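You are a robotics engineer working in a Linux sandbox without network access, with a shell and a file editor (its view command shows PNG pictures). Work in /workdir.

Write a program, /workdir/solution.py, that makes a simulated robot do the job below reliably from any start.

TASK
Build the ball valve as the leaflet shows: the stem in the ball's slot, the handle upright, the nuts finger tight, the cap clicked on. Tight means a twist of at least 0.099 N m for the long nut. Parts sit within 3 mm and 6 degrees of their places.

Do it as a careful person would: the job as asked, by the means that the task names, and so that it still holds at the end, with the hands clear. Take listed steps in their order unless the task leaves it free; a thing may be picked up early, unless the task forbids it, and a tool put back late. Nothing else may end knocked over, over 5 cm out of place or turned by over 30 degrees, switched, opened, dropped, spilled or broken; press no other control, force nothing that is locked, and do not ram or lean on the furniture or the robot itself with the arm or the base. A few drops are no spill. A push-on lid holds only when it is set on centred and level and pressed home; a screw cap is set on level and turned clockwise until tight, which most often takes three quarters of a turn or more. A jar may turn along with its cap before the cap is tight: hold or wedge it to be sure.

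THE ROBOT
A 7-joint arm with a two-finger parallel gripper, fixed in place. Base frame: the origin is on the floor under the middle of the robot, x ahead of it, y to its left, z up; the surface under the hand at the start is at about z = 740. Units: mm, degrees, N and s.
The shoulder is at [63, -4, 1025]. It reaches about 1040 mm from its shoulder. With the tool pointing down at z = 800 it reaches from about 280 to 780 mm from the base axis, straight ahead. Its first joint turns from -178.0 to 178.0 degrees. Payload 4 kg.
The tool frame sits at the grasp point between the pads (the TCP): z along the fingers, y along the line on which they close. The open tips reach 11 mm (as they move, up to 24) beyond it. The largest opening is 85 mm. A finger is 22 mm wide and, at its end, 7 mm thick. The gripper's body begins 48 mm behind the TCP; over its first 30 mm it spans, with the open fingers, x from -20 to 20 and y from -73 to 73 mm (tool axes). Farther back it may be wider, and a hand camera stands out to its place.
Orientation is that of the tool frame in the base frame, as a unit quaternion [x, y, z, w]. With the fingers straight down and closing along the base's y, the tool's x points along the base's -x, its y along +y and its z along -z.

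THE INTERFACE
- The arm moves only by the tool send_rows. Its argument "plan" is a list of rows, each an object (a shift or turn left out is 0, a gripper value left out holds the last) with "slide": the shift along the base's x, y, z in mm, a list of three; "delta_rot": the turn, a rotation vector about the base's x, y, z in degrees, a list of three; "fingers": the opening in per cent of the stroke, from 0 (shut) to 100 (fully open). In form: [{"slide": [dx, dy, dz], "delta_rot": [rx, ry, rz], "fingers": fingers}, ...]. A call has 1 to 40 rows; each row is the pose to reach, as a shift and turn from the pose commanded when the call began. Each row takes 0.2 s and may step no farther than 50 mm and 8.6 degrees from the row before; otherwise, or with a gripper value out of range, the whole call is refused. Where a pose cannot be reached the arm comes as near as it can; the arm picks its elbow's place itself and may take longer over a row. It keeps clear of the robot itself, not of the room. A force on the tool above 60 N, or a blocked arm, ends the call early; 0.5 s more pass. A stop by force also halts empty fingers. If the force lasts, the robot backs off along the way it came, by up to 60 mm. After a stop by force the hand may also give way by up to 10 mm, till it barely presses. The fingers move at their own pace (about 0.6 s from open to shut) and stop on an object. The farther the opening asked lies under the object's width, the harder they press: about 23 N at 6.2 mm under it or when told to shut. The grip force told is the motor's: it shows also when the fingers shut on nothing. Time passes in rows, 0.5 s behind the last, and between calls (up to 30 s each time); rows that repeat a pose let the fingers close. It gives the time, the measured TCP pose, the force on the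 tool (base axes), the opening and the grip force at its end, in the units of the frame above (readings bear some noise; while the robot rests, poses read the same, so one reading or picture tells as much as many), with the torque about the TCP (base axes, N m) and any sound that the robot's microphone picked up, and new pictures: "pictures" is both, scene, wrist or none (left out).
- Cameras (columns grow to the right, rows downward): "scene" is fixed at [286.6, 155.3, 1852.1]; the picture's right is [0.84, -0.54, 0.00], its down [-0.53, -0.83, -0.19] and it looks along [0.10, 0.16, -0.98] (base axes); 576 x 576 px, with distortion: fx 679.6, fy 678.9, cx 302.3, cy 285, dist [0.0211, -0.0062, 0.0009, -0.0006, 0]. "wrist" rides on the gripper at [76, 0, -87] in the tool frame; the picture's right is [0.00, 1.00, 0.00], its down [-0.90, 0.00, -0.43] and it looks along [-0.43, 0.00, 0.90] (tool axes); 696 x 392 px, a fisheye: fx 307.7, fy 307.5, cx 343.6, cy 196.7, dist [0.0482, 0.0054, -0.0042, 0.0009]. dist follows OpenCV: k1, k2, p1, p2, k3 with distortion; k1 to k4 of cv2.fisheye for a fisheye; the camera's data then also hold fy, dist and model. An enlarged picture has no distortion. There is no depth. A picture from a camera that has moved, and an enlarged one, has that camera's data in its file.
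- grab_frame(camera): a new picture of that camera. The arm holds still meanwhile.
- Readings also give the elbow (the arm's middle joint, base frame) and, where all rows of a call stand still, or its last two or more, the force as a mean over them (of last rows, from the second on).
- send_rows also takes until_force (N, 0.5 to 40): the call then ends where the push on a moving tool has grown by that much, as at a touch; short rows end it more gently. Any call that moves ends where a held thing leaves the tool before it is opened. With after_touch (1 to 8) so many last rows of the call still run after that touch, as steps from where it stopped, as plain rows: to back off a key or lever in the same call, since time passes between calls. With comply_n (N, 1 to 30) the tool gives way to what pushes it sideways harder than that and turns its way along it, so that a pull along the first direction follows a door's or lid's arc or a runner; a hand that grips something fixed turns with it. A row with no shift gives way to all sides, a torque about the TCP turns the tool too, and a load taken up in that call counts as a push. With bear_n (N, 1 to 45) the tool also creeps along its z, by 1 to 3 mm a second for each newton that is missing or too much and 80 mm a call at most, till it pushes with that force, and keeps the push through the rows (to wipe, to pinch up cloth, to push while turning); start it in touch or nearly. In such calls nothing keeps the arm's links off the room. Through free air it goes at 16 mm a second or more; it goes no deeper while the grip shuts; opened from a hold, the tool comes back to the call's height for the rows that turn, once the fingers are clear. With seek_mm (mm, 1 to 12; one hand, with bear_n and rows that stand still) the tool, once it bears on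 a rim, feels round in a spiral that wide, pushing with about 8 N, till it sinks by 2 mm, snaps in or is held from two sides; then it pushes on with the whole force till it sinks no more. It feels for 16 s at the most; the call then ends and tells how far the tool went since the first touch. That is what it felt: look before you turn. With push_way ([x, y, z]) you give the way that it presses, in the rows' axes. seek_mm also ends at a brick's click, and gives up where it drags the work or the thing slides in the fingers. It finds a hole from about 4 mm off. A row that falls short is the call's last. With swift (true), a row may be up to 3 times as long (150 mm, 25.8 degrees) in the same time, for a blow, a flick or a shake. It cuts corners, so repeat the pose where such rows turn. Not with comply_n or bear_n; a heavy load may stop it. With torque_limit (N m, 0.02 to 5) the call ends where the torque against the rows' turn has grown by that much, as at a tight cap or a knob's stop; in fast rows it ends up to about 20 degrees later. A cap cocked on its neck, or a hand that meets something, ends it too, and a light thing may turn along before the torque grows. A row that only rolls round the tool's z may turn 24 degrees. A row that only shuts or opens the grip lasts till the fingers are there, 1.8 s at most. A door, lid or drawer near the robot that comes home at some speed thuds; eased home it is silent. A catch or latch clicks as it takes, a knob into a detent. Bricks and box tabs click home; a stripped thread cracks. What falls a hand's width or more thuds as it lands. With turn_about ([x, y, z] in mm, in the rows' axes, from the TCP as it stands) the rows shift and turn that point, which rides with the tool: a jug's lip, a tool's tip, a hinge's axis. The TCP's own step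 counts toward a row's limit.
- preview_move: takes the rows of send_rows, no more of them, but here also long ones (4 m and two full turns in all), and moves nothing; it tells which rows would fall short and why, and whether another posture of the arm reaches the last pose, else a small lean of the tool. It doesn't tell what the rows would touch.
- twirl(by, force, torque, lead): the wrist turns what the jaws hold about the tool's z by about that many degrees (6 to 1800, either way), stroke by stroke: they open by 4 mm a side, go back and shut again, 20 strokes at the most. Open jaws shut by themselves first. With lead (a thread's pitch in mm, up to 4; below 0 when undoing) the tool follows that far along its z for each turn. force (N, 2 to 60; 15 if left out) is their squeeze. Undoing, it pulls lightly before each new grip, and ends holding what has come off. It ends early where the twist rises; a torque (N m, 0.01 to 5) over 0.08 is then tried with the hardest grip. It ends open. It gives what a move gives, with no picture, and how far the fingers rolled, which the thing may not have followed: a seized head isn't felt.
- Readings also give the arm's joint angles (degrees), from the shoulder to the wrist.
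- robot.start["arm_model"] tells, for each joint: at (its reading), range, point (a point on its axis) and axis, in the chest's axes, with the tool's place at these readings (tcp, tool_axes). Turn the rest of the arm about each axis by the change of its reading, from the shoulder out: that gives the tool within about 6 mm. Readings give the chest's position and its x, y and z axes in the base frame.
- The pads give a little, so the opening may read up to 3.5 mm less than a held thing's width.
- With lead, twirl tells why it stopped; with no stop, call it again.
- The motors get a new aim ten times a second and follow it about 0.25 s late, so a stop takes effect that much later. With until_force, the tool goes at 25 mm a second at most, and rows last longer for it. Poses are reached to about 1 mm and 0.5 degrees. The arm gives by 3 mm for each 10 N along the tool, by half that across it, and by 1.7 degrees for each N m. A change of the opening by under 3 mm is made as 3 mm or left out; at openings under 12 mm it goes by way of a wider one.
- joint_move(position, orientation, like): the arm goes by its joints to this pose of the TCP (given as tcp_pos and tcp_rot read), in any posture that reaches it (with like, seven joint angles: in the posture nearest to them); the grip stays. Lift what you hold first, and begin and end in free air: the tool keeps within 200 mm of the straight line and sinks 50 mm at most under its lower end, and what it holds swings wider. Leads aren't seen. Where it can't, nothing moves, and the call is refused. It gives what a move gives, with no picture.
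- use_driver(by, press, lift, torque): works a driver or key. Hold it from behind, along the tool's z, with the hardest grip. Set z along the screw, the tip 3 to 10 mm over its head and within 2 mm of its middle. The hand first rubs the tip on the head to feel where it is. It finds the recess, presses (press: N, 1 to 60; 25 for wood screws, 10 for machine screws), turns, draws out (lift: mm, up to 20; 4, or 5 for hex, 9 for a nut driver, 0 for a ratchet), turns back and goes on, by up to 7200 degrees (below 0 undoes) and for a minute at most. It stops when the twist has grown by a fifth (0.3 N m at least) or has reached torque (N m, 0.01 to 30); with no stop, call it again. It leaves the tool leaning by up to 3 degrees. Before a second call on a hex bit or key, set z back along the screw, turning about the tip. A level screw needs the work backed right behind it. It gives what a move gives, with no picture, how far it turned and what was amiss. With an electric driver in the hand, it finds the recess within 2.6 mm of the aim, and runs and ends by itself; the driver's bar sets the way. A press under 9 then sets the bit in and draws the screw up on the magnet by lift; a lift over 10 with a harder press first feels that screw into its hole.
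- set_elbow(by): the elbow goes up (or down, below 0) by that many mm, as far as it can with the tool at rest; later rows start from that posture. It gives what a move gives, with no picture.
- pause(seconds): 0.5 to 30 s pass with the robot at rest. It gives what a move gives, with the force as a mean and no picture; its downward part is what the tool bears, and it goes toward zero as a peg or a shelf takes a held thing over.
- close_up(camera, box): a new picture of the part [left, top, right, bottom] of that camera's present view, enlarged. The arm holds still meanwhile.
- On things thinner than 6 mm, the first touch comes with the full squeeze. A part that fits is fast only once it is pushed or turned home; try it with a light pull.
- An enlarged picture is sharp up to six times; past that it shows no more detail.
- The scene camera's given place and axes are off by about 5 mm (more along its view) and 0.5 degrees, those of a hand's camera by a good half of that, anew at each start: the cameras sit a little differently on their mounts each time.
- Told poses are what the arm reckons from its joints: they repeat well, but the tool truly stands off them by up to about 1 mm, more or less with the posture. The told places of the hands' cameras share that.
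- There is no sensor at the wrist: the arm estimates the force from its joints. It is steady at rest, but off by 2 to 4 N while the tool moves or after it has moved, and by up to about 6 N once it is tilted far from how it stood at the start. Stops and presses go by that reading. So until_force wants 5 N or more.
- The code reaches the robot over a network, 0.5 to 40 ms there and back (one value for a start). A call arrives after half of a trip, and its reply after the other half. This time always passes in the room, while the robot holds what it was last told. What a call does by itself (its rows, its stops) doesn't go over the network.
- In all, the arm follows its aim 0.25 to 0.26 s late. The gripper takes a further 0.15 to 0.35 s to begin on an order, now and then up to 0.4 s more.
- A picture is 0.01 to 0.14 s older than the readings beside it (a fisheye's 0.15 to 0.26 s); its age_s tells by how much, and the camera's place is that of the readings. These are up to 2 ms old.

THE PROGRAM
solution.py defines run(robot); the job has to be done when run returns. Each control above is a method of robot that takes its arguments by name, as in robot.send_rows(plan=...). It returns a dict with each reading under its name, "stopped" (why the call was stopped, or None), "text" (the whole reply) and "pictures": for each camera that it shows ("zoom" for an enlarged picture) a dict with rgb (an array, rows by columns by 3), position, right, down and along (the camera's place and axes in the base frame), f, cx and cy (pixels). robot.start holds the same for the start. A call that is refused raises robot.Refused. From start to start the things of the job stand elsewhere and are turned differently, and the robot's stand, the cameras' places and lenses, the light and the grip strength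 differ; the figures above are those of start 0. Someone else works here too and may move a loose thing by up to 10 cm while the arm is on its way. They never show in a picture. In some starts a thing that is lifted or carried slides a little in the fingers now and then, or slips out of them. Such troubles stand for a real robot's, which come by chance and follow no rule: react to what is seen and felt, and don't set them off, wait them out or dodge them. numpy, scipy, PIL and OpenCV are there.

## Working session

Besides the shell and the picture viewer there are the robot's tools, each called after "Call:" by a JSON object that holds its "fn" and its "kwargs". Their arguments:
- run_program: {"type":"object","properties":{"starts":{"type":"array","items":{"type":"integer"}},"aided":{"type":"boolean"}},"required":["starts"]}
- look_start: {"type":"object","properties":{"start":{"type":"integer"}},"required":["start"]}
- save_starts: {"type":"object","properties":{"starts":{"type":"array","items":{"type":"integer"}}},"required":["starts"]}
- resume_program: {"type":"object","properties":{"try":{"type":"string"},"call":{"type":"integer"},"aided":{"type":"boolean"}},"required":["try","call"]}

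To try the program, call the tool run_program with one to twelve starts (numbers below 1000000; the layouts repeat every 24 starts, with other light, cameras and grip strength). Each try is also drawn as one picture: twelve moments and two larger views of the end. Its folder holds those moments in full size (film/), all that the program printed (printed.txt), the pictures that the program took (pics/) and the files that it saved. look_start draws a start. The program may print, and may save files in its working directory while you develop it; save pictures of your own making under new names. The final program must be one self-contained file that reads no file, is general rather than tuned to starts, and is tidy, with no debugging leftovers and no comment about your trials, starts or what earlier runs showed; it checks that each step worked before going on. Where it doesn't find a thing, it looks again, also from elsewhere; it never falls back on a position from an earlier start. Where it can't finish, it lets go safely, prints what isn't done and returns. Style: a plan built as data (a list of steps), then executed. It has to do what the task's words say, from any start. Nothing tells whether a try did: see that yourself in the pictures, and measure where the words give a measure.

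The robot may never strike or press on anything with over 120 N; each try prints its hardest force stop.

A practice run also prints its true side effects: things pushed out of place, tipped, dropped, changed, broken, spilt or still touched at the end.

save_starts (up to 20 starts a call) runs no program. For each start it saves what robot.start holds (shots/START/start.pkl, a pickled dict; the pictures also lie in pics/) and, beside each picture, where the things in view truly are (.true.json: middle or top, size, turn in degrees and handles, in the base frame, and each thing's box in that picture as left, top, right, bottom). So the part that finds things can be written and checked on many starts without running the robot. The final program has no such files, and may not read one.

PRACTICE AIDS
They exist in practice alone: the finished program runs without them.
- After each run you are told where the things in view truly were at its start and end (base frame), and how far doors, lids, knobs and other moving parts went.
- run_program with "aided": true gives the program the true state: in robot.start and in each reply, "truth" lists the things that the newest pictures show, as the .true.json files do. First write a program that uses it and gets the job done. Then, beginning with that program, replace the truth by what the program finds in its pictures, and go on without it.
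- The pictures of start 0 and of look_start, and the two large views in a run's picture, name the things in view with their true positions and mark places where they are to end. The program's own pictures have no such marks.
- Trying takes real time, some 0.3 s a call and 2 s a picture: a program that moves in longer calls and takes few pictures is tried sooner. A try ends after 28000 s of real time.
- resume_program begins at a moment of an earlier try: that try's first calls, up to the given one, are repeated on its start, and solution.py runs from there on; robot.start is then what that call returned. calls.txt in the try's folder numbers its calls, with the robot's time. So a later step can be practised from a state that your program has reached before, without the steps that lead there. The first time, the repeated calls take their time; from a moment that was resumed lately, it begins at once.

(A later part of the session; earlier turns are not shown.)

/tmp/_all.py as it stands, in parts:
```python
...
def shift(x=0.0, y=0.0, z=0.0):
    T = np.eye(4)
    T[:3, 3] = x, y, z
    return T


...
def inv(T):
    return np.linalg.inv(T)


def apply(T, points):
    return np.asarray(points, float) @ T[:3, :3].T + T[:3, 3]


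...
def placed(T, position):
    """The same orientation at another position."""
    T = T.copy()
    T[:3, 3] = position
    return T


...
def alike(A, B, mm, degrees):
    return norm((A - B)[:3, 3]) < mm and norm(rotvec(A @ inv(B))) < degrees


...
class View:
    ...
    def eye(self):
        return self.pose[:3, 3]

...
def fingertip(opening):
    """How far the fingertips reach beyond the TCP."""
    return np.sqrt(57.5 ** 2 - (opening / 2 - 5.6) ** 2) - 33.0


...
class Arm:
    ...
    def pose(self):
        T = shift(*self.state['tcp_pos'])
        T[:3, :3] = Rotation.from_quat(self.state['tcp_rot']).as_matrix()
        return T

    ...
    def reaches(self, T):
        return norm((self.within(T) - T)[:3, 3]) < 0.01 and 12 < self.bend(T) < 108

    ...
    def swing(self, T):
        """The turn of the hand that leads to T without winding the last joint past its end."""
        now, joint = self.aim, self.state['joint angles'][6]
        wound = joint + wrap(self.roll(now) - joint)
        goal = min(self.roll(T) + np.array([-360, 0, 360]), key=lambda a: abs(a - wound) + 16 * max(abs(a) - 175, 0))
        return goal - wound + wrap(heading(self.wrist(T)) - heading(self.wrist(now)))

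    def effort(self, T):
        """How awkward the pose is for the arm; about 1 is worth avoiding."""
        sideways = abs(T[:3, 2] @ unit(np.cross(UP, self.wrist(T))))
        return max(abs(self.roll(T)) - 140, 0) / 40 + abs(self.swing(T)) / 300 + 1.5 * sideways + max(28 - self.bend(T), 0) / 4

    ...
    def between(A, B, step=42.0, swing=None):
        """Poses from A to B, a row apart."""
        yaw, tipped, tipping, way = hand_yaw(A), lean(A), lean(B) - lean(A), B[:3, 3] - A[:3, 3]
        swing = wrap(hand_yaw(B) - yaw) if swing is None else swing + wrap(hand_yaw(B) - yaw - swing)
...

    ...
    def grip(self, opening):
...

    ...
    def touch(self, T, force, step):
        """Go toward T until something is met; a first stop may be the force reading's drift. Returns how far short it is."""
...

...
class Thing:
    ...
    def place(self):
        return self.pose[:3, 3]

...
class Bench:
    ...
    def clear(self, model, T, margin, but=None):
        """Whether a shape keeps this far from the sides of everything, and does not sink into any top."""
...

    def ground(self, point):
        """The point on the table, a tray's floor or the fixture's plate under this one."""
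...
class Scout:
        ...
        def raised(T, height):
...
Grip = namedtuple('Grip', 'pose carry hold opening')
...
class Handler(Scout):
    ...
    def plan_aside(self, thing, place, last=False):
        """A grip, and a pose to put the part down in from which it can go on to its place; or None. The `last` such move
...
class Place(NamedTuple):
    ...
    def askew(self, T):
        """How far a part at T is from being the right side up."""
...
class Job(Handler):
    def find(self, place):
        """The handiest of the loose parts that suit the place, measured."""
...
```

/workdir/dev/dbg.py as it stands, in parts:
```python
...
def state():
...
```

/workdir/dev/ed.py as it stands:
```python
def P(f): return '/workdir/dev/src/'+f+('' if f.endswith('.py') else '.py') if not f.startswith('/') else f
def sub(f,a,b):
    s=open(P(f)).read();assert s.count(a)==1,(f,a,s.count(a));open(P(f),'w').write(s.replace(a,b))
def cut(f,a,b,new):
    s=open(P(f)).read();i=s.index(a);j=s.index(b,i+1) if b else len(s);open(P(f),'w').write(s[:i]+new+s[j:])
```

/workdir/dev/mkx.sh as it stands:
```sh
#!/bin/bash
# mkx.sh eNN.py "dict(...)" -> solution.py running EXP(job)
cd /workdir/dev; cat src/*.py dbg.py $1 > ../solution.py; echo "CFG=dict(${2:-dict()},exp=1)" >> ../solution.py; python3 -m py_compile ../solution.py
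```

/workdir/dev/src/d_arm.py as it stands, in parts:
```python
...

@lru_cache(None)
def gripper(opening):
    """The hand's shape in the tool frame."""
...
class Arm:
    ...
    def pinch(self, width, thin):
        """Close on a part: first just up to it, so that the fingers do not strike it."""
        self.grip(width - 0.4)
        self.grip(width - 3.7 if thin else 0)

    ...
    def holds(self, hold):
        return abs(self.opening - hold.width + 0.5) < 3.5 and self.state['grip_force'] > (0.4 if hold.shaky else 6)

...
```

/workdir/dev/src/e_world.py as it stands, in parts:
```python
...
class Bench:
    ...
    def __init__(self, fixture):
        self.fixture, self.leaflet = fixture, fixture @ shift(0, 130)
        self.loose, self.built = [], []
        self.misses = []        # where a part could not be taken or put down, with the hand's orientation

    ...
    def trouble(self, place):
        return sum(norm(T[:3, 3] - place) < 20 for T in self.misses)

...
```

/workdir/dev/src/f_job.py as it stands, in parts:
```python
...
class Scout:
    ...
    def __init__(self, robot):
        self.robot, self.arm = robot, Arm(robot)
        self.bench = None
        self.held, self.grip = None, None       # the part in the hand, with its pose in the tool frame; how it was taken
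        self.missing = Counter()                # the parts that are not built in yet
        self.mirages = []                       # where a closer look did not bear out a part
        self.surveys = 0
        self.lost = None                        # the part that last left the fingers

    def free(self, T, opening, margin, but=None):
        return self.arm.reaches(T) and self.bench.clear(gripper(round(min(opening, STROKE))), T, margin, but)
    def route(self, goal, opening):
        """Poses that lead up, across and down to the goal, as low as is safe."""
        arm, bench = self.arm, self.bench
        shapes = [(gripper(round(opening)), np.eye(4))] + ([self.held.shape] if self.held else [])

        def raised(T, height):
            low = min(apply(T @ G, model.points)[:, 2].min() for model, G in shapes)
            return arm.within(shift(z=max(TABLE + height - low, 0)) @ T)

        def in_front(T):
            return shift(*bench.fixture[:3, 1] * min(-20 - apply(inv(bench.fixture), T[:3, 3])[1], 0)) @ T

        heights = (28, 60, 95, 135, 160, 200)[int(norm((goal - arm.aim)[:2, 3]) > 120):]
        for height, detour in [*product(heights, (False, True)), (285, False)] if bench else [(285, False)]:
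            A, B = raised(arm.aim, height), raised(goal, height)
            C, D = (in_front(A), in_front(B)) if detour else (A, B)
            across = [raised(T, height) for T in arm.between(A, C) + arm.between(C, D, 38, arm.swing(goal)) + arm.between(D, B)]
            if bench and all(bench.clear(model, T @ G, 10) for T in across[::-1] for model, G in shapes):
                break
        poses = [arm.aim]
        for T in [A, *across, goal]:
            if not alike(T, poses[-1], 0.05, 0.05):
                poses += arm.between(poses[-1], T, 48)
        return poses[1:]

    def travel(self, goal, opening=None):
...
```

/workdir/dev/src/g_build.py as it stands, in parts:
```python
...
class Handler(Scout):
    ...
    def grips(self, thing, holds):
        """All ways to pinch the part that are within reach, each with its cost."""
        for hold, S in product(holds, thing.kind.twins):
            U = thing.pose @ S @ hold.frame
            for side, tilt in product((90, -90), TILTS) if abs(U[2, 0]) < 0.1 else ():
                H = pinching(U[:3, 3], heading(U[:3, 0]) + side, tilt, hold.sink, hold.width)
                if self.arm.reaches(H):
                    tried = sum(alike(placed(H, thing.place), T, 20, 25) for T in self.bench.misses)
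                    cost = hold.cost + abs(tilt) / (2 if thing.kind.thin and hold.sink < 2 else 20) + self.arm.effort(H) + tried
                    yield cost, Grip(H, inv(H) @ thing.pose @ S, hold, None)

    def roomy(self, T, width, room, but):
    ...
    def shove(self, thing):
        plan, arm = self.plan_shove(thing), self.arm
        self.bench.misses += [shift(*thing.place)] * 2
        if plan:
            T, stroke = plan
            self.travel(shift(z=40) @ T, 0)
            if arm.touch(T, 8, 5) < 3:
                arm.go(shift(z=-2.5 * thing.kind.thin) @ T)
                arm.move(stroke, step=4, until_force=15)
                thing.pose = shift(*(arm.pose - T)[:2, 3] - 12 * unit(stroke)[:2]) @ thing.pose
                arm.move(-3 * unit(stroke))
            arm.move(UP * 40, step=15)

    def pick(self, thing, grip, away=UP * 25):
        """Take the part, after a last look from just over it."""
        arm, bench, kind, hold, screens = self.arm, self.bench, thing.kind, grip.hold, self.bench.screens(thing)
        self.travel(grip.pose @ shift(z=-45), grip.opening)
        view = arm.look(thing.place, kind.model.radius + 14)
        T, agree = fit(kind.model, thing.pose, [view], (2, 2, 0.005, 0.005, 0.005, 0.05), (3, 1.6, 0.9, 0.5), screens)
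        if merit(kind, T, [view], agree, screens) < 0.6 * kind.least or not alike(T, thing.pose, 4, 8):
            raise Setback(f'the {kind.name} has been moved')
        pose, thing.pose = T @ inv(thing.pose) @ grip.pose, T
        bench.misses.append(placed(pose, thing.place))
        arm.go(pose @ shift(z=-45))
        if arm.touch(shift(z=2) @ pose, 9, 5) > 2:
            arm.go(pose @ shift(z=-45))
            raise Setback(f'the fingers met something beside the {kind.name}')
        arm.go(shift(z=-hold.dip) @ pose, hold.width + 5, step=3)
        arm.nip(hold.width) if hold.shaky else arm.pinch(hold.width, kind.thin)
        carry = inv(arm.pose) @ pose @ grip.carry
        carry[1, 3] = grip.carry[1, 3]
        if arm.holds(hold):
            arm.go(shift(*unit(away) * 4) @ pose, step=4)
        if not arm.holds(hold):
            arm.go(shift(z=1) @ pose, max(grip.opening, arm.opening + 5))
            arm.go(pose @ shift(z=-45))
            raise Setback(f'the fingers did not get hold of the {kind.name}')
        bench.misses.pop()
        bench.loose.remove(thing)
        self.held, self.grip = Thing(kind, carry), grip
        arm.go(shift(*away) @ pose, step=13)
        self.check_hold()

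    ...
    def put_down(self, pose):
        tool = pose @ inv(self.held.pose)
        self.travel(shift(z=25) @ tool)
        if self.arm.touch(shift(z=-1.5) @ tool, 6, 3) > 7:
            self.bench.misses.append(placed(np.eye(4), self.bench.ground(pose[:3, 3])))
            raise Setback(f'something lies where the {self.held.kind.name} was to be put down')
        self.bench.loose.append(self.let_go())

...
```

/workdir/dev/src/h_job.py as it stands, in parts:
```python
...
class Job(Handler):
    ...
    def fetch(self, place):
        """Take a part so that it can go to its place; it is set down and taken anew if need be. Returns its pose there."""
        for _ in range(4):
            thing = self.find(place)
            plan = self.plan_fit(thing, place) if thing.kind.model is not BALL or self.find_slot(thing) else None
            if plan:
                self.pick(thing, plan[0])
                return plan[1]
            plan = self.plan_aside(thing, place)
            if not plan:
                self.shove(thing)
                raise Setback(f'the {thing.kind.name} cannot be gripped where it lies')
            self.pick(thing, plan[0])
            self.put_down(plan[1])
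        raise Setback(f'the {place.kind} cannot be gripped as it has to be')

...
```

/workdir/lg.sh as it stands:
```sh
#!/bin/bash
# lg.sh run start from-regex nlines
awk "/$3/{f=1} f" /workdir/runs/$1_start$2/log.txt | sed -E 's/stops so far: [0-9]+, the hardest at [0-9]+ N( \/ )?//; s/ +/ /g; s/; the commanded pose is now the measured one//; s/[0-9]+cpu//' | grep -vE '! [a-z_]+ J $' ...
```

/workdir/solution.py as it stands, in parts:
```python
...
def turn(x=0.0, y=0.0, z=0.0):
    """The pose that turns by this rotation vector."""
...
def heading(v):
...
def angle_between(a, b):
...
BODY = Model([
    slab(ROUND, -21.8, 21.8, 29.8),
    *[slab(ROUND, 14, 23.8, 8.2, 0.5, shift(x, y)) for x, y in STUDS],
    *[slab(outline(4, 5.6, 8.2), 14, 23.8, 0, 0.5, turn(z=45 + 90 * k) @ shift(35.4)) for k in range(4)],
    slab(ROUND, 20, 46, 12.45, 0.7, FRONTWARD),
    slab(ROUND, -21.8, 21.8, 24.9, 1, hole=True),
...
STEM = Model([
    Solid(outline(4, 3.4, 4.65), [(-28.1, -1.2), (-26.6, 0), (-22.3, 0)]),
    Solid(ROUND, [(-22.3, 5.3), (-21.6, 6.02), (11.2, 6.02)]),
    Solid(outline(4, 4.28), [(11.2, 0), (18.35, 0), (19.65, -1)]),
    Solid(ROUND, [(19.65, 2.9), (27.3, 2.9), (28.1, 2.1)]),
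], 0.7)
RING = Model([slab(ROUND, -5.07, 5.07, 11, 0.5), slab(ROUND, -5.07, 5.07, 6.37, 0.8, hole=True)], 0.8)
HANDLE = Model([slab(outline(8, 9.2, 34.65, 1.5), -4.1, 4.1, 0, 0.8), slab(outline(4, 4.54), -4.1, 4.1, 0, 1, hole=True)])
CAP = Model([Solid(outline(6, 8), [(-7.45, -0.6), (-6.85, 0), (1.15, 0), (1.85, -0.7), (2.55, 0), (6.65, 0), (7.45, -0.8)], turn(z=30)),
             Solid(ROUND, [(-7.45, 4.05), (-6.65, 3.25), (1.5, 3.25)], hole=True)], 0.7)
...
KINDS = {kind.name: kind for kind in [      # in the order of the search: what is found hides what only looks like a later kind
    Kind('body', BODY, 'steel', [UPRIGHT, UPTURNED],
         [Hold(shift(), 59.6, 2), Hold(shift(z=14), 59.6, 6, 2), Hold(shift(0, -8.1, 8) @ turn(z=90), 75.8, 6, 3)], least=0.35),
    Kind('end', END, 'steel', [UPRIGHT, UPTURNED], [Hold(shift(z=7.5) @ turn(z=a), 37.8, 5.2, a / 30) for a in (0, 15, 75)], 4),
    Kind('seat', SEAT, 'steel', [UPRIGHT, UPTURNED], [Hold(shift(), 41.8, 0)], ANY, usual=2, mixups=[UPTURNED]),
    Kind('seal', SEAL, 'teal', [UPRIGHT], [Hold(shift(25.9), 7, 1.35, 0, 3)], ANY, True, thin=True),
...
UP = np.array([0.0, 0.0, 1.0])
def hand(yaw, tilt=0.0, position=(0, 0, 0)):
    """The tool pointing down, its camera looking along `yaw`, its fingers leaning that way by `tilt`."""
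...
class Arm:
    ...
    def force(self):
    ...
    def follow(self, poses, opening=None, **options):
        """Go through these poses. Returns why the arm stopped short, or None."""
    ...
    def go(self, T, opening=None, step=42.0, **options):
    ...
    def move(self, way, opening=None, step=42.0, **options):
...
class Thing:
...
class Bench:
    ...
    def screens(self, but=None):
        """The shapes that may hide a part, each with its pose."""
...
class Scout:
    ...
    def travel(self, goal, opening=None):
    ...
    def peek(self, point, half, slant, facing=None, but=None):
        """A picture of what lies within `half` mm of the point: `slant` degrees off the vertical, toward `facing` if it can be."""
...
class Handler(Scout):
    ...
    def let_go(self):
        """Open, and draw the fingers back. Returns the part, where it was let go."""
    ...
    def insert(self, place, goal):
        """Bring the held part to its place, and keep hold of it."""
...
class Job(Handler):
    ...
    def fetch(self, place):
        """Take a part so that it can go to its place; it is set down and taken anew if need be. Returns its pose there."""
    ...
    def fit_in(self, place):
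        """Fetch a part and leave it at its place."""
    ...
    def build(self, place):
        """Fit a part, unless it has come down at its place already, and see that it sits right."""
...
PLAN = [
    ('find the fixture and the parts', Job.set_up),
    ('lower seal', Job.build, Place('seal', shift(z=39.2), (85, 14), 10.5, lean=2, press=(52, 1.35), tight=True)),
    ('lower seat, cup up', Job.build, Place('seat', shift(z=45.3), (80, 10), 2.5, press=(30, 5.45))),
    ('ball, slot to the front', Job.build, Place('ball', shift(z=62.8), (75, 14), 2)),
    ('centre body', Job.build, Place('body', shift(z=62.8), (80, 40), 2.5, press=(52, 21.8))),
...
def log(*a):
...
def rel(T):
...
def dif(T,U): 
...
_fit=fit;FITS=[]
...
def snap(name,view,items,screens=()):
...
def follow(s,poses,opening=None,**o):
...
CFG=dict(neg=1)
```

```bash
cd /workdir; sed -E 's/stops so far: [0-9]+, the hardest at [0-9]+ N( \/ )?//; s/ +/ /g; s/; the commanded pose is now the measured one//; s/[0-9]+cpu//' runs/029_start63/log.txt | grep -E "==|SETBACK|left the tool|pick |heard|measure" | cut -c1-150 | awk '{print}' | sed -n 1,130p | grep -v "^.*== [0-9]* .*NEG" | cut -c1-140 | tail -95
```

```text
[341 562s] measure seat 0.69 [-248.6 -70.3 5.4 166.2 69. 0.1] fits [0.81, 0.81, 0.41, 0.68, 0.69] true-est [ 1.14 0.21 -1.4 ] tilt 180 yaw -
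[341 562s] plan_fit w41.8 s-1 o51.8 pick yaw -35 tilt 0 roll 115 -> [ 0. 0. 80.] yaw -70 tilt -0 roll 106 
[351 574s] pick g26.2 0.86 moved [ 0.2 0.2 0. -0. 0. -0. ] op 42.2 carry [-0.39 0. -0.64] s055
[365 589s] == 7 upper seal
[390 630s] measure seal 0.86 [-167.8 83.6 12.3 -4.7 11.4 42.4] fits [0.86, 0.86, 0.86] true-est [ 1.48 -0.21 -0.14] tilt 12 yaw 24  s063
[390 630s] plan_aside w7 s1.35 o17 pick yaw -57 tilt 10 roll 100 -> [ 25. -150. 7.5] yaw 105 tilt 10 roll -70 
[400 649s] pick g8.1 0.83 moved [ 0.2 -0.2 0. 0. -0. 0. ] op 5.7 carry [-1.02 0. -3.39] s064
[401 651s] ! send_rows stopped in row 4: the held thing left the tool J 
[401 651s] SETBACK the seal slipped out of the fingers
[401 651s] == retry 7 upper seal
[413 666s] measure seal 0.86 [-198.7 86.1 9.1 -12.1 5.2 46.9] fits [0.86, 0.86, 0.86] true-est [ 0.56 -0.63 0.03] tilt 13 yaw 15  s068
[413 666s] plan_aside w7 s1.35 o12 pick yaw -163 tilt -30 roll -7 -> [-125. -100. 7.8] yaw 15 tilt -30 roll 179 
[423 695s] pick g25.7 0.87 moved [-0.1 -0.1 -0. 0. -0. 0. ] op 4.9 carry [ 1.99 0. -2.45] s069
[434 714s] measure seal 0.78 [-127.9 -95.8 1.3 -0.1 -0.1 44.1] fits [0.84, 0.84, 0.84, 0.78] true-est [ 1.36 -0.38 -1.09] tilt 0 yaw -172  s
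[434 714s] plan_fit w7 s1.35 o17 pick yaw -26 tilt 0 roll 136 -> [ 0. 0. 86.] yaw -80 tilt -0 roll 96 
[444 726s] pick g10.0 0.81 moved [ 0.3 0.1 0. -0. -0. -0. ] op 6.8 carry [ 0.49 0. -0.71] s072
[469 758s] == 8 upper end
[486 784s] measure end 0.56 [-269. -170.6 14.7 -0.1 -0.1 95. ] fits [0.72, 0.72, 0.72, 0.56] true-est [ 1.12 -0.7 -0.66] tilt 0 yaw -85  s07
[486 784s] plan_fit w37.8 s5.2 o47.8 pick yaw -85 tilt 0 roll 57 -> [-0. 0. 96.3] yaw -90 tilt -0 roll 86 
[496 798s] pick g28.7 0.62 moved [-0.4 0.5 -0. -0. 0. 0. ] op 36.9 carry [ 0.39 0. -0.61] s079
[514 825s] ! send_rows stopped in row 4: the held thing left the tool J 
[527 844s] == 9 washer 1
[546 875s] measure washer 0.66 [265.5 15.7 7. -0.1 -0.1 48.5] fits [0.74, 0.51, 0.5, 0.5, 0.49, 0.51, 0.48, 0.66] true-est [ 0.97 -1.07 -0.0
[552 881s] measure washer 0.72 [210.5 34.5 7. -0.1 -0.1 46. ] fits [0.79, 0.5, 0.5, 0.76, 0.5, 0.77, 0.48, 0.73] true-est [ 0.84 -0.17 -0.19
[552 881s] plan_fit w17.4 s5 o27.4 pick yaw -175 tilt 0 roll 27 -> [-29. 29. 97.7] yaw -100 tilt -0 roll 73 
[552 881s] plan_aside w17.4 s1.1 o27.4 pick yaw -91 tilt 0 roll 109 -> [310. 75. 15.] yaw -105 tilt 0 roll 97 
[561 902s] pick g2.8 0.77 moved [ 0.4 -0.1 0. 0. -0. -0. ] op 16.3 carry [-0.16 0. 0.19] s088
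[571 918s] measure washer 0.65 [309.8 75.7 15. -0.1 -0.1 48. ] fits [0.74, 0.75, 0.75, 0.74, 0.73, 0.71, 0.73, 0.65] true-est [ 1.15 -1. -0.
[571 918s] plan_fit w17.4 s5 o27.4 pick yaw -172 tilt 0 roll 30 -> [-29. 29. 97.7] yaw -120 tilt -0 roll 53 
[581 932s] pick g15.4 0.75 moved [ 0.1 -0.4 0. -0. -0. -0. ] op 17.9 carry [-0.33 0. -1.05] s091
[591 946s] == 10 washer 2
[610 977s] measure washer 0.7 [210.6 34.6 7. -0.1 -0.1 42.8] fits [0.78, 0.5, 0.49, 0.76, 0.5, 0.77, 0.48, 0.71] true-est [ 0.71 -0.27 -0.2 
[610 977s] plan_fit w17.4 s5 o27.4 pick yaw -175 tilt 0 roll 20 -> [29. 29. 97.7] yaw -80 tilt -0 roll 99 
[610 977s] plan_aside w17.4 s1.1 o27.4 pick yaw -177 tilt 0 roll 18 -> [210. 55. 15.] yaw -105 tilt 0 roll 90 
[623 1005s] pick g6.1 0.75 moved [-0.1 -0.6 0. -0. -0. 0. ] op 16.3 carry [-1.22 0. -0.22] s097
[633 1018s] measure washer 0.71 [208.7 56.1 15. -0.1 -0.1 41.3] fits [0.76, 0.77, 0.76, 0.76, 0.74, 0.74, 0.72, 0.72] true-est [ 1.2 -0.52 -
[633 1018s] plan_fit w17.4 s5 o27.4 pick yaw -179 tilt 0 roll 16 -> [29. 29. 97.7] yaw -80 tilt -0 roll 99 
[643 1034s] pick g18.1 0.74 moved [ 0. -0.7 0. -0. -0. -0. ] op 17.5 carry [-0.42 0. -0.32] s100
[653 1048s] == 11 washer 3
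[672 1080s] measure washer 0.71 [159.4 62.2 15. -0. -0.1 36.3] fits [0.75, 0.75, 0.75, 0.74, 0.73, 0.76, 0.73, 0.72] true-est [ 1. -1.03 -0.
[672 1080s] plan_fit w17.4 s5 o27.4 pick yaw 176 tilt 0 roll 7 -> [-29. -29. 97.7] yaw -80 tilt -0 roll 92 
[682 1095s] pick g16.7 0.74 moved [-0.4 -0.5 -0. -0. 0. 0. ] op 16.3 carry [-0.06 0. 0.09] s106
[692 1110s] == 12 washer 4
[711 1142s] measure washer 0.7 [277.1 49.6 7. -0.1 -0.1 48.3] fits [0.77, 0.5, 0.5, 0.75, 0.49, 0.51, 0.48, 0.71] true-est [ 0.67 -1.01 -0.0
[711 1142s] plan_fit w17.4 s5 o27.4 pick yaw -175 tilt 0 roll 24 -> [ 29. -29. 97.7] yaw -120 tilt -0 roll 58 
[711 1142s] plan_aside w17.4 s1.1 o27.4 pick yaw -112 tilt 0 roll 89 -> [260. 55. 15.] yaw -135 tilt 0 roll 64 
[721 1162s] pick SETBACK the fingers did not get hold of the washer [0.75] s112
[721 1162s] SETBACK the fingers did not get hold of the washer
[721 1162s] == retry 12 washer 4
[727 1168s] measure washer 0.73 [278.9 51.4 7. -0.1 -0.1 46. ] fits [0.76, 0.51, 0.51, 0.69, 0.48, 0.51, 0.49, 0.73] true-est [ 0.97 -0.71 -
[727 1168s] plan_fit w17.4 s5 o27.4 pick yaw -175 tilt 0 roll 24 -> [ 29. -29. 97.7] yaw -120 tilt -0 roll 58 
[727 1168s] plan_aside w17.4 s1.1 o27.4 pick yaw 86 tilt 0 roll -73 -> [260. 55. 15.] yaw -135 tilt 0 roll 64 
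[737 1193s] pick g3.2 0.74 moved [-0.8 0.1 -0. 0. 0. 0. ] op 17.5 carry [-0.72 0. -0. ] s115
[747 1208s] measure washer 0.62 [258. 57. 15. -0.1 -0.1 45.7] fits [0.75, 0.74, 0.75, 0.74, 0.74, 0.74, 0.72, 0.63] true-est [ 0.69 -0.67 -0
[747 1208s] plan_fit w17.4 s5 o24.4 pick yaw 176 tilt 0 roll 14 -> [ 29. -29. 97.7] yaw -120 tilt -0 roll 58 
[757 1222s] pick g16.6 0.76 moved [-0.2 -0.3 -0. -0. 0. 0. ] op 16.3 carry [0.25 0. 0.36] s118
[767 1235s] == 13 nut 1
[784 1265s] measure nut 0.78 [ 77.2 -80.7 5.2 67.2 72.2 72.3] fits [0.8, 0.8, 0.29, 0.8, 0.79, 0.8, 0.79, 0.8] true-est [-108.45 187.57 0.2 
[784 1265s] plan_fit w13 s-2 o23 pick yaw -105 tilt 0 roll 72 -> [-29. 29. 110.7] yaw -150 tilt -0 roll 23 
[784 1265s] plan_aside w15 s5.5 o25 pick yaw 94 tilt 40 roll -60 -> [ 25. -150. 12.] yaw -75 tilt -50 roll 130 
[794 1282s] ! send_rows stopped in row 2: the held thing left the tool J 
[794 1282s] pick SETBACK the nut slipped out of the fingers [0.75] s124
[794 1282s] SETBACK the nut slipped out of the fingers
[794 1282s] == retry 13 nut 1
[800 1292s] measure nut 0.8 [ 84.2 -88.9 6.5 74. 61.2 61.3] fits [0.85, 0.85, 0.35, 0.84, 0.84, 0.85, 0.84, 0.83] true-est [-115.44 195.81 -
[800 1292s] plan_fit w13 s-2 o23 pick yaw 165 tilt 0 roll -18 -> [-29. 29. 110.7] yaw -150 tilt -0 roll 23 
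[800 1292s] plan_aside w15 s5.5 o25 pick yaw -101 tilt -40 roll 109 -> [ 25. -150. 12.] yaw 135 tilt 50 roll -30 
[810 1307s] pick g24.1 0.77 moved [ 0.2 0.2 0. -0. -0. 0. ] op 14.8 carry [ 0.25 0. -0.49] s127
[821 1328s] measure nut 0.61 [ 23.9 -149.7 12. -0.1 -0.1 75. ] fits [0.8, 0.8, 0.8, 0.8, 0.8, 0.8, 0.8, 0.76] true-est [-55.14 256.55 -6.63]
[821 1328s] plan_fit w13 s-2 o23 pick yaw 45 tilt 0 roll -138 -> [-29. 29. 110.7] yaw 90 tilt 0 roll -97 
[831 1340s] pick g28.4 0.73 moved [-0.2 -0.1 -0. 0. 0. -0. ] op 12.9 carry [-0.25 0. -0.76] s130
[844 1553s] == 14 nut 2
[861 1583s] measure nut 0.73 [351.3 -56.8 6.5 11.6 121.5 121.5] fits [0.82, 0.82, 0.34, 0.82, 0.81, 0.82, 0.82, 0.79] true-est [ 0.17 -0.63 
[861 1583s] plan_aside w15 s5.5 o25 pick yaw 135 tilt 40 roll -30 -> [ -50. -150. 12.] yaw 75 tilt -50 roll -140 
[861 1583s] plan_aside w24 s-2.2 o34 pick yaw -101 tilt 0 roll 110 -> [ 50. -150. 6.5] yaw -135 tilt 0 roll 46 
[871 1598s] pick g27.1 0.86 moved [-0.1 -0. -0. 0. 0. 0. ] op 23.9 carry [ 0.04 0. -0.47] s136
[881 1613s] measure nut 0.73 [ 49.1 -150.4 6.5 41.5 101. 101. ] fits [0.81, 0.81, 0.81, 0.81, 0.81, 0.8, 0.8, 0.75] true-est [ 1.24 -0.73 0.
[881 1613s] plan_fit w13 s-2 o23 pick yaw -75 tilt 0 roll 93 -> [ 29. -29. 110.7] yaw -90 tilt -0 roll 88 
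[881 1613s] plan_aside w15 s5.5 o25 pick yaw 135 tilt 40 roll -30 -> [ -50. -150. 12.] yaw 75 tilt -50 roll -140 
[892 1631s] pick g23.8 0.82 moved [ 0.9 0.3 0. -0. 0. -0. ] op 15.2 carry [-0.93 0. -0.32] s139
[903 1649s] measure nut 0.54 [ -50.7 -149.2 12. -0.1 -0.1 75.3] fits [0.81, 0.81, 0.38, 0.81, 0.81, 0.81, 0.81, 0.67] true-est [ 0.57 -0.65 
[903 1649s] plan_fit w13 s-2 o23 pick yaw 105 tilt 0 roll -87 -> [ 29. -29. 110.7] yaw 90 tilt 0 roll -92 
[913 1661s] pick g29.3 0.73 moved [ 0.4 -0.1 0. 0. 0. -0. ] op 12.9 carry [-0.55 0. -1.19] s142
[926 1869s] == 15 nut 3
[943 1902s] measure nut 0.78 [-32.2 107.2 6.5 74.4 60.4 60.5] fits [0.79, 0.8, 0.79, 0.76, 0.79, 0.79, 0.79, 0.79] true-est [ 0.88 -0.35 -1.
[943 1902s] plan_aside w15 s5.5 o25 pick yaw -75 tilt 40 roll 64 -> [-100. -125. 12.] yaw 75 tilt -50 roll -142 
[943 1902s] plan_aside w15 s5.5 o25 pick yaw 78 tilt 0 roll -108 -> [-150. -50. 6.5] yaw 105 tilt 0 roll -95 
[954 1916s] pick g29.2 0.81 moved [ 0.5 -0.2 0. -0. -0. -0. ] op 14.8 carry [0.12 0. 0.01] s148
[965 1933s] measure nut 0.67 [-151.5 -49.8 5. 61.5 80.1 80.1] fits [0.7, 0.71, 0.7, 0.7, 0.69, 0.7, 0.69, 0.7] true-est [ 1.65 -0.46 0.16] t
[965 1933s] plan_aside w15 s5.5 o25 pick yaw -135 tilt 40 roll 19 -> [-150. -50. 12.] yaw 105 tilt -50 roll -119 
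[965 1933s] plan_aside w24 s4 o34 pick yaw -165 tilt 0 roll -6 -> [-100. -125. 6.5] yaw 135 tilt 0 roll -63 
[975 1950s] pick g27.1 0.8 moved [ 0.8 -0.6 0. 0. -0. -0. ] op 23.9 carry [ 0.12 0. -0.58] s151
[985 1963s] measure nut 0.62 [-101.2 -124.1 6.5 84.9 34.9 35. ] fits [0.74, 0.74, 0.33, 0.74, 0.74, 0.74, 0.74, 0.67] true-est [ 0.87 -1.03 
[985 1963s] plan_aside w15 s5.5 o25 pick yaw -75 tilt 40 roll 64 -> [-100. -125. 12.] yaw 75 tilt -50 roll -142 
[985 1963s] plan_aside w15 s5.5 o25 pick yaw -135 tilt 0 roll 27 -> [-150. -50. 6.5] yaw 105 tilt 0 roll -96 
```

```bash
cd /workdir/dev; cat > /tmp/e.py <<'EOF'
from ed import *
# 1 route
sub('f_job','''            across = [raised(T, height) for T in arm.between(A, C) + arm.between(C, D, 38, arm.swing(goal)) + arm.between(D, B)]
            if bench and all(bench.clear(model, T @ G, 10) for T in across[::-1] for model, G in shapes):
                break
        poses = [arm.aim]
        for T in [A, *across, goal]:
            if not alike(T, poses[-1], 0.05, 0.05):
                poses += arm.between(poses[-1], T, 48)
        return poses[1:]
''','''            across = [raised(T, height) for T in [A, *arm.between(A, C), *arm.between(C, D, 38, arm.swing(goal)), *arm.between(D, B)]]
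            probes = (U for S, T in zip(across[::-1], across[-2::-1]) for U in [S, *arm.between(S, T, 13)[:-1]])
            if bench and all(bench.clear(model, shift(z=-8) @ T @ G, 10) for T in probes for model, G in shapes):
                break
        poses = [arm.aim]
        for T in [*across, goal]:
            if not alike(T, poses[-1], 0.05, 0.05):
                poses += arm.between(poses[-1], T, 48) + [T] * (T is across[0] or T is across[-1])
        return poses[1:]
''')
# 3
sub('d_arm',"self.grip(width - 3.7 if thin else 0)","self.grip(min(width - 3.7, self.opening - 3.2) if thin else 0)")
sub('d_arm',"self.state['grip_force'] > (0.4 if hold.shaky else 6)","self.state['grip_force'] > 0.4")
# 4
sub('g_build','''                if self.arm.reaches(H):
                    tried = sum(alike(placed(H, thing.place), T, 20, 25) for T in self.bench.misses)
                    cost = hold.cost + abs(tilt) / (2 if thing.kind.thin and hold.sink < 2 else 20) + self.arm.effort(H) + tried
                    yield cost, Grip(H, inv(H) @ thing.pose @ S, hold, None)
''','''                carry = inv(H) @ thing.pose @ S
                if self.arm.reaches(H) and (thin or between_pads(apply(carry, thing.kind.model.points[::3]), hold.width)):
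                    tried = sum((1 if used is hold else 0.3) * alike(placed(H, thing.place), T, 20, 25) for T, used in self.bench.misses)
                    yield hold.cost + abs(tilt) / (2 if thin and hold.sink < 2 else 20) + self.arm.effort(H) + tried, Grip(H, carry, hold, None)
''')
sub('g_build','''        for hold, S in product(holds, thing.kind.twins):
''','''        thin = thing.kind.thin
        for hold, S in product(holds, thing.kind.twins):
''')
sub('d_arm','''@lru_cache(None)
def gripper''','''def between_pads(points, width):
    """Whether the pads, this far apart, bear on some of these points of the tool frame."""
    return ((abs(points[:, 0]) < 10) & (abs(points[:, 1]) > width / 2 - 1.5) & (points[:, 2] < fingertip(width) - 1.5)).any()


@lru_cache(None)
def gripper''')
sub('g_build',"self.bench.misses += [shift(*thing.place)] * 2","self.bench.misses += [(shift(*thing.place), None)] * 2")
sub('g_build',"bench.misses.append(placed(pose, thing.place))","bench.misses.append((placed(pose, thing.place), hold))")
sub('e_world',"for T in self.misses)","for T, _ in self.misses)")
sub('e_world',"# where a part could not be taken or put down, with the hand's orientation","# where a part could not be taken or put down, with the hand's orientation; and the hold")
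# 5
sub('g_build','''        if self.arm.touch(shift(z=-1.5) @ tool, 6, 3) > 7:
            self.bench.misses.append(placed(np.eye(4), self.bench.ground(pose[:3, 3])))
            raise''','''        if self.arm.touch(shift(z=-1.5) @ tool, 6, 3) > 7 and self.balked is not self.held:
            self.balked = self.held
            self.bench.misses.append((shift(*self.bench.ground(pose[:3, 3])), None))
            raise''')
sub('f_job',"        self.lost = None                        # the part that last left the fingers\n","        self.lost = None                        # the part that last left the fingers\n        self.balked = None                      # the part that last met something early as it was put down\n")
# flip loop
sub('h_job','''        for _ in range(4):
            thing = self.find(place)''','''        for moves in range(4):
            thing = self.find(place)''')
sub('h_job','''            plan = self.plan_aside(thing, place)
            if not plan:
                self.shove''','''            plan = (moves and place.askew(thing.pose) > 45 and self.plan_aside(thing, place, True)) or self.plan_aside(thing, place)
            if not plan:
                self.shove''')
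EOF
PYTHONPATH=. python3 /tmp/e.py; cat t16.py t20.py; grep -n "misses" src/* | cut -c1-150
```

```text
# offline planner test on the surveyed layouts
from lib import *
import sys,time
from multiprocessing import Pool
sv=pickle.load(open('data/sv.pkl','rb'));cal=pickle.load(open('data/cal.pkl','rb'))
class R: pass
def one(n):
    r=R();r.start=load(n)['start'];j=Job(r);F=cal[n][1];b=j.bench=Bench(F);b.leaflet=sv[n][0];line=f'{n}:'
    for k,T in sv[n][1]:
        kind=KINDS[k];rest=max(kind.rests,key=lambda R:kind.upward(T,R)[2]);ax=kind.upward(T,rest)
        T=placed(turn(*unit(np.cross(ax,UP))*angle_between(ax,UP))@T,b.ground(T[:3,3])+UP*(rest[2,3]+8*(k=='seal' or (k=='washer' and 46<apply(inv(F),T[:3,3])[1]<83 and abs(wrap(apply(inv(F),T[:3,3])[0]-160,50))<4))));b.loose.append(Thing(kind,T))
    t0=time.time()
    for title,a,*d in PLAN:
        if a is not Job.build: continue
        p=d[0];th=[t for t in b.loose if t.kind.name==p.kind][0];t=time.time()
        if p.kind=='seat': th.pose=placed(p.goal,th.place)
        if p.kind=='ball': th.pose=th.pose@turn(z=37*n)
        line+=' '+p.kind
        for _ in range(3):
            r=j.plan_fit(th,p);tl=lambda T:f'{np.degrees(np.arctan2(-T[2,0],-T[2,2])):.0f}'
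            if r: line+=f'({tl(r[0].pose)},{r[0].opening-r[0].hold.width:.0f})';break
            r=j.plan_aside(th,p)
            if not r: line+='!!!';break
            line+=f'[{tl(r[0].pose)}>{tl(r[1]@inv(r[0].carry))},{r[0].opening-r[0].hold.width:.0f}]';th.pose=r[1]
        if time.time()-t>8: line+=f'<{time.time()-t:.0f}s>'
        b.loose.remove(th);b.built.append(Thing(th.kind,F@p.goal))
    print(line.replace('(0,10)','').replace('(-0,10)',''),round(time.time()-t0),flush=True)
if __name__=='__main__': Pool(2).map(one,list(map(int,sys.argv[1:])) or range(24),1)
from lib import *
import sys,time
sv=pickle.load(open('data/sv.pkl','rb'));cal=pickle.load(open('data/cal.pkl','rb'))
class R: pass
def setup(n):
    r=R();r.start=load(n)['start'];j=Job(r);F=cal[n][1];b=j.bench=Bench(F);b.leaflet=sv[n][0]
    for k,T in sv[n][1]:
        kind=KINDS[k];rest=max(kind.rests,key=lambda R:kind.upward(T,R)[2]);ax=kind.upward(T,rest)
        T=placed(turn(*unit(np.cross(ax,UP))*angle_between(ax,UP))@T,b.ground(T[:3,3])+UP*(rest[2,3]+8*(k=='seal' or (k=='washer' and 46<apply(inv(F),T[:3,3])[1]<83 and abs(wrap(apply(inv(F),T[:3,3])[0]-160,50))<4))));b.loose.append(Thing(kind,T))
    return j,b,F
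if __name__=='__main__':
  for n in map(int,sys.argv[1:]):
    j,b,F=setup(n);print('layout',n,'fixture',F[:3,3],heading(F[:3,0]),'shoulder',j.arm.shoulder,j.arm.upper,j.arm.fore,j.arm.hand)
    for t in b.loose:
        if t.kind.name in('nut','cap','ring'):
            T=inv(F)@t.pose;print(t.kind.name,T[:3,3],'axis',round(heading(T[:3,2])),'r',round(norm((t.place-j.arm.shoulder)[:2])),'axis vs radial',round(wrap(heading(t.pose[:3,2])-heading(t.place-j.arm.shoulder))))
    print([apply(inv(F),s)[:2].round() for s in b.free_spots(F[:3,3],j.arm.shoulder)])
src/e_world.py:28:        self.misses = []        # where a part could not be taken or put down, with the hand's orientation; and the hold
src/e_world.py:35:        return sum(norm(T[:3, 3] - place) < 20 for T, _ in self.misses)
src/g_build.py:28:                    tried = sum((1 if used is hold else 0.3) * alike(placed(H, thing.place), T, 20, 25) for T, used in self.bench.mi
src/g_build.py:128:        self.bench.misses += [(shift(*thing.place), None)] * 2
src/g_build.py:148:        bench.misses.append((placed(pose, thing.place), hold))
src/g_build.py:163:        bench.misses.pop()
src/g_build.py:182:            self.bench.misses.append((shift(*self.bench.ground(pose[:3, 3])), None))
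```

```bash
cd /workdir/dev; cat > e20.py <<'EOF'


def EXP(job):
    arm=job.arm;F=job.bench.fixture;Y=F[:3,1];b=job.bench
    P={p[2].kind:p[2] for p in PLAN if len(p)>2}
    def say(n): log(n,rel(arm.pose)[:3],'lag',dif(arm.pose,arm.aim)[:3],'F',arm.force@F[:3,:3],arm.opening,arm.heard)
    def gauge(*names):
        for side in (90,-90):
            v=job.peek(apply(F,[0,-55,66]),42,35,heading(Y)+side)
            sc=[s for s in b.screens() if s[0] not in (BODY,STEM,RING,HANDLE,CAP)]
            parts={n:F@P[n].goal for n in ('body',)+names};out=[]
            for n in parts:
                o=sc+[(KINDS[m].model,T) for m,T in parts.items() if m!=n]
                T,ag=max((_fit(KINDS[n].model,shift(*Y*d)@parts[n]@turn(z=a),[v],(.3,2,.3,.1,.1,.1) if n=='body' else (.3,2,.5,3,2,1),(1.6,.9,.5),o,F) for d in (-1.5,0,1.5) for a in ((0,20,40) if n=='cap' else (0,))),key=lambda f:f[1])
                parts[n]=T;out.append(f'{n} {rel(T)[1]-rel(parts["body"])[1]*(n!="body"):.1f} t{angle_between(T[:3,2],UP):.0f} ({ag:.2f})')
            log('GAUGE',' '.join(out),snap('gauge',v,[(KINDS[m].model,T) for m,T in parts.items()],sc))
    mode=CFG['mode']
    if mode==1:
        gauge('stem')
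        job.build(P['ring']);gauge('stem','ring')
        job.fit_in(P['handle']);job.lost=None;b.built.append(Thing(KINDS['handle'],F@P['handle'].goal));gauge('stem','ring','handle')
        p=P['cap']._replace(force=0);goal=job.fetch(p);arm.heard='';job.insert(p,goal);say('in')
        arm.move(UP*1.2);say('up')
        for i in range(7): arm.move(Y*2);say('push')
        arm.move(UP*2);say('up');arm.move(UP*-4);say('down');arm.move(UP*2)
        arm.move(Y*(arm.pose-arm.aim)[:3,3]@Y*0+Y*((arm.pose-arm.aim)[:3,3]@Y));say('eased')
        job.let_go();b.built.append(Thing(KINDS['cap'],F@P['cap'].goal));gauge('ring','handle','cap')
        T=F@hand(90,0,np.array([0,-79.35-11,56.5+fingertip(0)]))
        job.travel(shift(*-Y*10)@T,0);arm.go(shift(*Y*3)@T,step=2,until_force=6);say('touch')
        for f in (20,30,38,45):
            arm.follow([arm.aim]*10,bear_n=f,push_way=Y.tolist());say(f'bear {f}');arm.aim=arm.pose
        arm.go(shift(*-Y*10)@T,step=5);gauge('ring','handle','cap')
EOF
./mkx.sh e20.py "{'from':29,'step':25,'mode':1}"; tail -2 ../solution.py
```

```text
        arm.go(shift(*-Y*10)@T,step=5);gauge('ring','handle','cap')
CFG=dict({'from':29,'step':25,'mode':1},exp=1)
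```

Call:
{"fn": "resume_program", "kwargs": {"try": "029_start58", "call": 1043, "aided": true}}

```text
start 58: the program ran to its end; ended at 2749 s after 167 calls; force stops 0; side effects: none; picture: runs/030_start58/film.png
truly, at the start (base frame, mm): body seal middle [353.0, 602.0, 755.0], turned -45.0 degrees; body seal middle [294.0, 655.0, 755.0], turned -46.0 degrees; ball seat middle [231.0, 707.0, 746.0], turned -53.0 degrees; ball seat middle [227.0, 560.0, 745.0], turned -57.0 degrees; slotted ball middle [275.0, 364.0, 756.0], turned -72.0 degrees; centre body middle [294.0, 491.0, 763.0], turned -127.0 degrees; upper valve end middle [88.0, 606.0, 755.0], turned -51.0 degrees; stud washer middle [578.0, 319.0, 747.0], turned -30.0 degrees; stud washer middle [617.0, 296.0, 747.0], turned -47.0 degrees; stud washer middle [656.0, 251.0, 747.0], turned -65.0 degrees; stud washer middle [700.0, 262.0, 755.0], turned -45.0 degrees; valve stem middle [472.0, 250.0, 752.0], turned -45.0 degrees; gland ring middle [512.0, 216.0, 757.0], turned -45.0 degrees; wing handle middle [549.0, 180.0, 781.0], turned -45.0 degrees; long nut middle [440.0, 123.0, 746.0], turned -100.0 degrees; long nut middle [331.0, 320.0, 746.0], turned 62.0 degrees
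truly, at the end (base frame, mm): body seal middle [435.0, 436.0, 779.0], turned -47.0 degrees; centre body middle [432.0, 432.0, 804.0], turned -45.0 degrees; upper valve end middle [435.0, 435.0, 836.0], turned -45.0 degrees; stud washer middle [435.0, 476.0, 838.0], turned 48.0 degrees; stud washer middle [434.0, 394.0, 838.0], turned 75.0 degrees; stud washer middle [394.0, 435.0, 838.0], turned 2.0 degrees; stud washer middle [476.0, 435.0, 838.0], turned 56.0 degrees; valve stem middle [403.0, 403.0, 802.0], turned -44.0 degrees; gland ring middle [399.0, 398.0, 802.0], turned 137.0 degrees; wing handle middle [391.0, 390.0, 801.0], turned 142.0 degrees; long nut middle [435.0, 476.0, 851.0], turned -60.0 degrees; long nut middle [435.0, 394.0, 851.0], turned 6.0 degrees; long nut middle [394.0, 435.0, 851.0], turned -60.0 degrees; stem cap middle [323.0, 357.0, 748.0], turned 152.0 degrees; ball valve leaflet middle [546.0, 661.0, 873.0], turned -44.0 degrees
```

```bash
cd /workdir; ./lg.sh 030 58 "." 90 190
```

```text
[1046 2489s] GAUGE body -0.1 t0 (0.85) stem -45.5 t90 (0.74) s000
[1050 2497s] GAUGE body -0.3 t0 (0.80) stem -45.4 t90 (0.74) s001
[1054 2503s] spot ring [0.84]  s002
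[1057 2507s] measure ring 0.8 [ 208.7 -100.3 17. -20.8 -116.4 -116.6] fits [0.87, 0.87, 0.64, 0.8, 0.87, 0.88, 0.8, 0.8] true-est [1.51 0.33 0.08] tilt 90 yaw -0  s003
[1057 2507s] plan_fit None 
[1057 2507s] plan_fit w22 s7.5 o32 pick yaw -105 tilt 10 roll 68 -> [ 0. -51.1 62.4] yaw 0 tilt 10 roll 175 
[1057 2507s] plan_aside w22 s7.5 o32 pick yaw 180 tilt 30 roll 14 -> [ 50. -150. 11.] yaw -105 tilt 30 roll 56 
[1067 2522s] pick g30.2 0.89 moved [ 0.3 0.5 0. -0. -0. 0. ] op 21.6 carry [-0.88 0. -0.11] s004
[1069 2529s] guarded end off [0.4 0.7 1.5] F [ 0.43 -1.14 5.5 ] part [ 50.5 -149.4 11.1]
[1074 2536s] spot ring [0.76]  s005
[1077 2540s] measure ring 0.73 [ 49.4 -150.1 11. 87.8 46. 73.2] fits [0.87, 0.87, 0.87, 0.87, 0.87, 0.86, 0.87, 0.78] true-est [0.97 0.84 0.11] tilt 90 yaw 75  s006
[1077 2540s] plan_fit w22 s7.5 o32 pick yaw -105 tilt 10 roll 68 -> [ 0. -51.1 62.4] yaw 0 tilt 10 roll 175 
[1087 2553s] pick g33.9 0.89 moved [0. 0.4 0. 0. 0. 0. ] op 21.6 carry [ 0.1 0. -0.49] s007
[1090 2559s] line_up firm 0.83 [-0.4 0.7 -0. 0. 0. 0. ] slid 0.84 [-0.4 0.8 0.1 -0. 0.4 -0.1] onto 0.57 [ 0.5 -1.2 -0. 0. ] op 21.6 s008
[1092 2561s] guarded end off [-0. 0.2 0.6] F [ 0.07 -0.35 -0.1 ] part [ 0.6 -73.2 63. ]
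[1094 2562s] line_up firm 0.83 [ 0.2 0.2 -0. -0. 0. -0. ] slid 0.84 [ 0.1 0.2 0.1 -0. 0.5 -0.1] onto 0.71 [ 0.4 -1.3 -0. 0.1] op 21.6 s009
[1096 2566s] guarded end off [ 0.1 -1.2 0. ] F [ 0.77 -3.33 1.1 ] part [ 0.5 -51.2 62.4]
[1101 2572s] inspect ring True [0.74] coat [0.77 0.98] [ 0.3 -0.1 0. -0. -0.2 -0.4] true-est [ 1.68 0.12 -0.17] tilt 90 yaw -179 s010
[1106 2581s] GAUGE body -0.1 t0 (0.83) stem -43.2 t92 (0.72) ring -51.3 t90 (0.87) s011
[1110 2590s] GAUGE body -0.6 t0 (0.81) stem -43.0 t90 (0.68) ring -51.2 t90 (0.91) s012
[1114 2595s] spot handle [0.85, 0.16, 0.1, 0.1, 0.0]  s013
[1117 2598s] measure handle 0.54 [ 258.4 -100.5 40.6 0.2 -127.1 -127.2] fits [0.71, 0.73, 0.6, 0.58] true-est [3.45 1.1 0.41] tilt 90 yaw -0  s014
[1117 2598s] plan_fit w18.4 s3.7 o28.4 pick yaw -180 tilt 0 roll 24 -> [ 0. -60.4 62.1] yaw 0 tilt -0 roll 175 
[1127 2612s] pick g30.0 0.58 moved [ 2.3 0.4 -0. -0. -0. -0. ] op 18.4 carry [ 0.3 0. -0.88] s015
[1131 2620s] line_up firm 0.69 [ 0.7 0.2 -0. -0. 0. 0. ] slid 0.72 [ 1.6 0.2 -0.9 -0.4 -0.5 0.1] onto 0.0 [0. 0. 0. 0.] op 18.4 s016
[1133 2622s] guarded end off [ 0.2 -0.4 -0.1] F [ 0.92 -0.64 -0.3 ] part [ 0.3 -71.9 62. ]
[1135 2623s] line_up firm 0.66 [ 0.2 0.2 -0. 0. 0. 0. ] slid 0.69 [ 0.8 -0. -0.7 -0.4 -0.3 0.1] onto 0.91 [0.6 1.1 0. 0. ] op 18.4 s017
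[1137 2626s] guarded end off [ 0.5 -0.3 -0.6] F [ 0.64 -0.64 0.7 ] part [ 1.1 -61.2 61.5]
[1144 2640s] GAUGE body 0.0 t0 (0.81) stem -43.4 t89 (0.36) ring -51.6 t92 (0.83) handle -61.3 t92 (0.72) s018
[1148 2648s] GAUGE body -0.3 t0 (0.82) stem -43.2 t91 (0.65) ring -51.8 t90 (0.77) handle -61.0 t92 (0.80) s019
[1152 2654s] spot cap [0.64]  s020
[1155 2658s] measure cap 0.64 [ 297.1 -108.7 14. 90. 4.6 4.6] fits [0.71, 0.71, 0.35, 0.7, 0.7, 0.7, 0.71, 0.54, 0.71]  s021
[1155 2658s] plan_fit w18.5 s6 o25.5 pick yaw 6 tilt 10 roll -141 -> [ 0. -71.9 61.7] yaw 0 tilt 10 roll 174 
[1167 2678s] pick g33.8 0.73 moved [ 0.3 -0.6 -0. -0. 0. -0. ] op 18.4 carry [ 0.18 0. -0.63] s022
[1170 2683s] line_up firm 0.69 [0.5 0.4 0. 0. 0. 0. ] slid 0.73 [-0.7 0.5 1.5 -0.2 0.2 -0.1] onto 0.61 [ 1. -0.7 -0. 0. ] op 18.4 s023
[1172 2686s] guarded end off [ 1. -1.6 0.1] F [-1.35 -3.61 1.1 ] part [ 2. -72.9 61.8]
[1172 2686s] in [ 2.5 -81.3 81.2] lag [ 1. -1.6 0.1] F [-1.35 -3.61 1.1 ] 18.4 
[1173 2687s] up [ 2.1 -80.8 81.9] lag [ 0.6 -1.1 -0.4] F [-0.29 -3.54 0.1 ] 18.4 
[1174 2688s] push [ 2.2 -80.7 81.8] lag [ 0.7 -3. -0.5] F [-0.64 -7. 1.89] 18.4 
[1175 2689s] push [ 2.2 -80.7 81.8] lag [ 0.7 -5. -0.5] F [ -0.44 -11.18 3.79] 18.4 
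[1176 2689s] push [ 2.1 -80.5 81.6] lag [ 0.6 -6.8 -0.7] F [ -0.01 -13.01 4.19] 18.4 
[1177 2690s] push [ 2.1 -80.3 81.6] lag [ 0.6 -8.6 -0.7] F [ -0.79 -15.35 3.69] 18.4 
[1178 2691s] push [ 2.2 -80.1 81.6] lag [ 0.7 -10.4 -0.7] F [ -0.59 -19.1 5.48] 18.4 
[1179 2691s] push [ 2.3 -79.6 81.4] lag [ 0.8 -11.9 -0.9] F [ -0.31 -21.64 6.18] 18.4 
[1180 2692s] push [ 2.2 -77.7 81.2] lag [ 0.7 -12. -1.1] F [ -0.09 -22. 6.38] 18.4 
[1181 2693s] up [ 2.2 -77.6 81.2] lag [ 0.7 -11.9 -3.1] F [ 0.33 -20.16 2.98] 18.4 
[1182 2694s] down [ 2.2 -77.3 80.6] lag [ 0.7 -11.6 0.3] F [ 0.33 -21.86 8.88] 18.4 
[1184 2695s] eased [ 2.6 -78. 81.8] lag [ 1.1 -0.8 -0.5] F [-0.99 -2.4 -0.7 ] 18.4 
[1189 2702s] GAUGE body 0.2 t0 (0.82) ring -52.2 t92 (0.77) handle -60.6 t88 (0.27) cap -69.6 t90 (0.10) s024
[1194 2712s] GAUGE body -0.4 t0 (0.81) ring -51.5 t92 (0.81) handle -60.4 t94 (0.43) cap -72.2 t90 (0.09) s025
[1196 2718s] touch [ -0.2 -87.9 81.2] lag [-0.2 -0.6 0.5] F [0.14 0.14 0.4 ] 0.0 
[1197 2721s] bear 20 [ -0.2 -80.8 79.5] lag [-0.2 6.5 -1.2] F [ 1.89 -20.02 5.88] 0.0 
[1198 2723s] bear 30 [ -0.3 -80.3 79.6] lag [-0.1 0.6 0.1] F [ 2.16 -29.64 9.07] 0.0 
[1199 2726s] bear 38 [ -0. -79.6 79.8] lag [0.3 0.7 0.2] F [ -1.24 -36.57 10.87] 0.0 
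[1200 2728s] bear 45 [ 1.1 -79.1 80.6] lag [1.1 0.4 0.8] F [ -8.18 -41.08 11.36] 0.0 
[1206 2741s] GAUGE body 0.3 t0 (0.80) ring -51.7 t92 (0.84) handle -59.3 t92 (0.25) cap -70.5 t90 (0.10) s026
[1210 2749s] GAUGE body -0.2 t0 (0.80) ring -51.6 t92 (0.78) handle -60.9 t91 (0.33) cap -70.5 t90 (0.10) s027
```

```bash
cd /workdir/runs/030_start58; python3 ../../mont.py /tmp/a.png 3 0.8 s001.jpg s012.jpg s019.jpg s023.jpg s024.jpg s025.jpg
```

```text
(no output)
```

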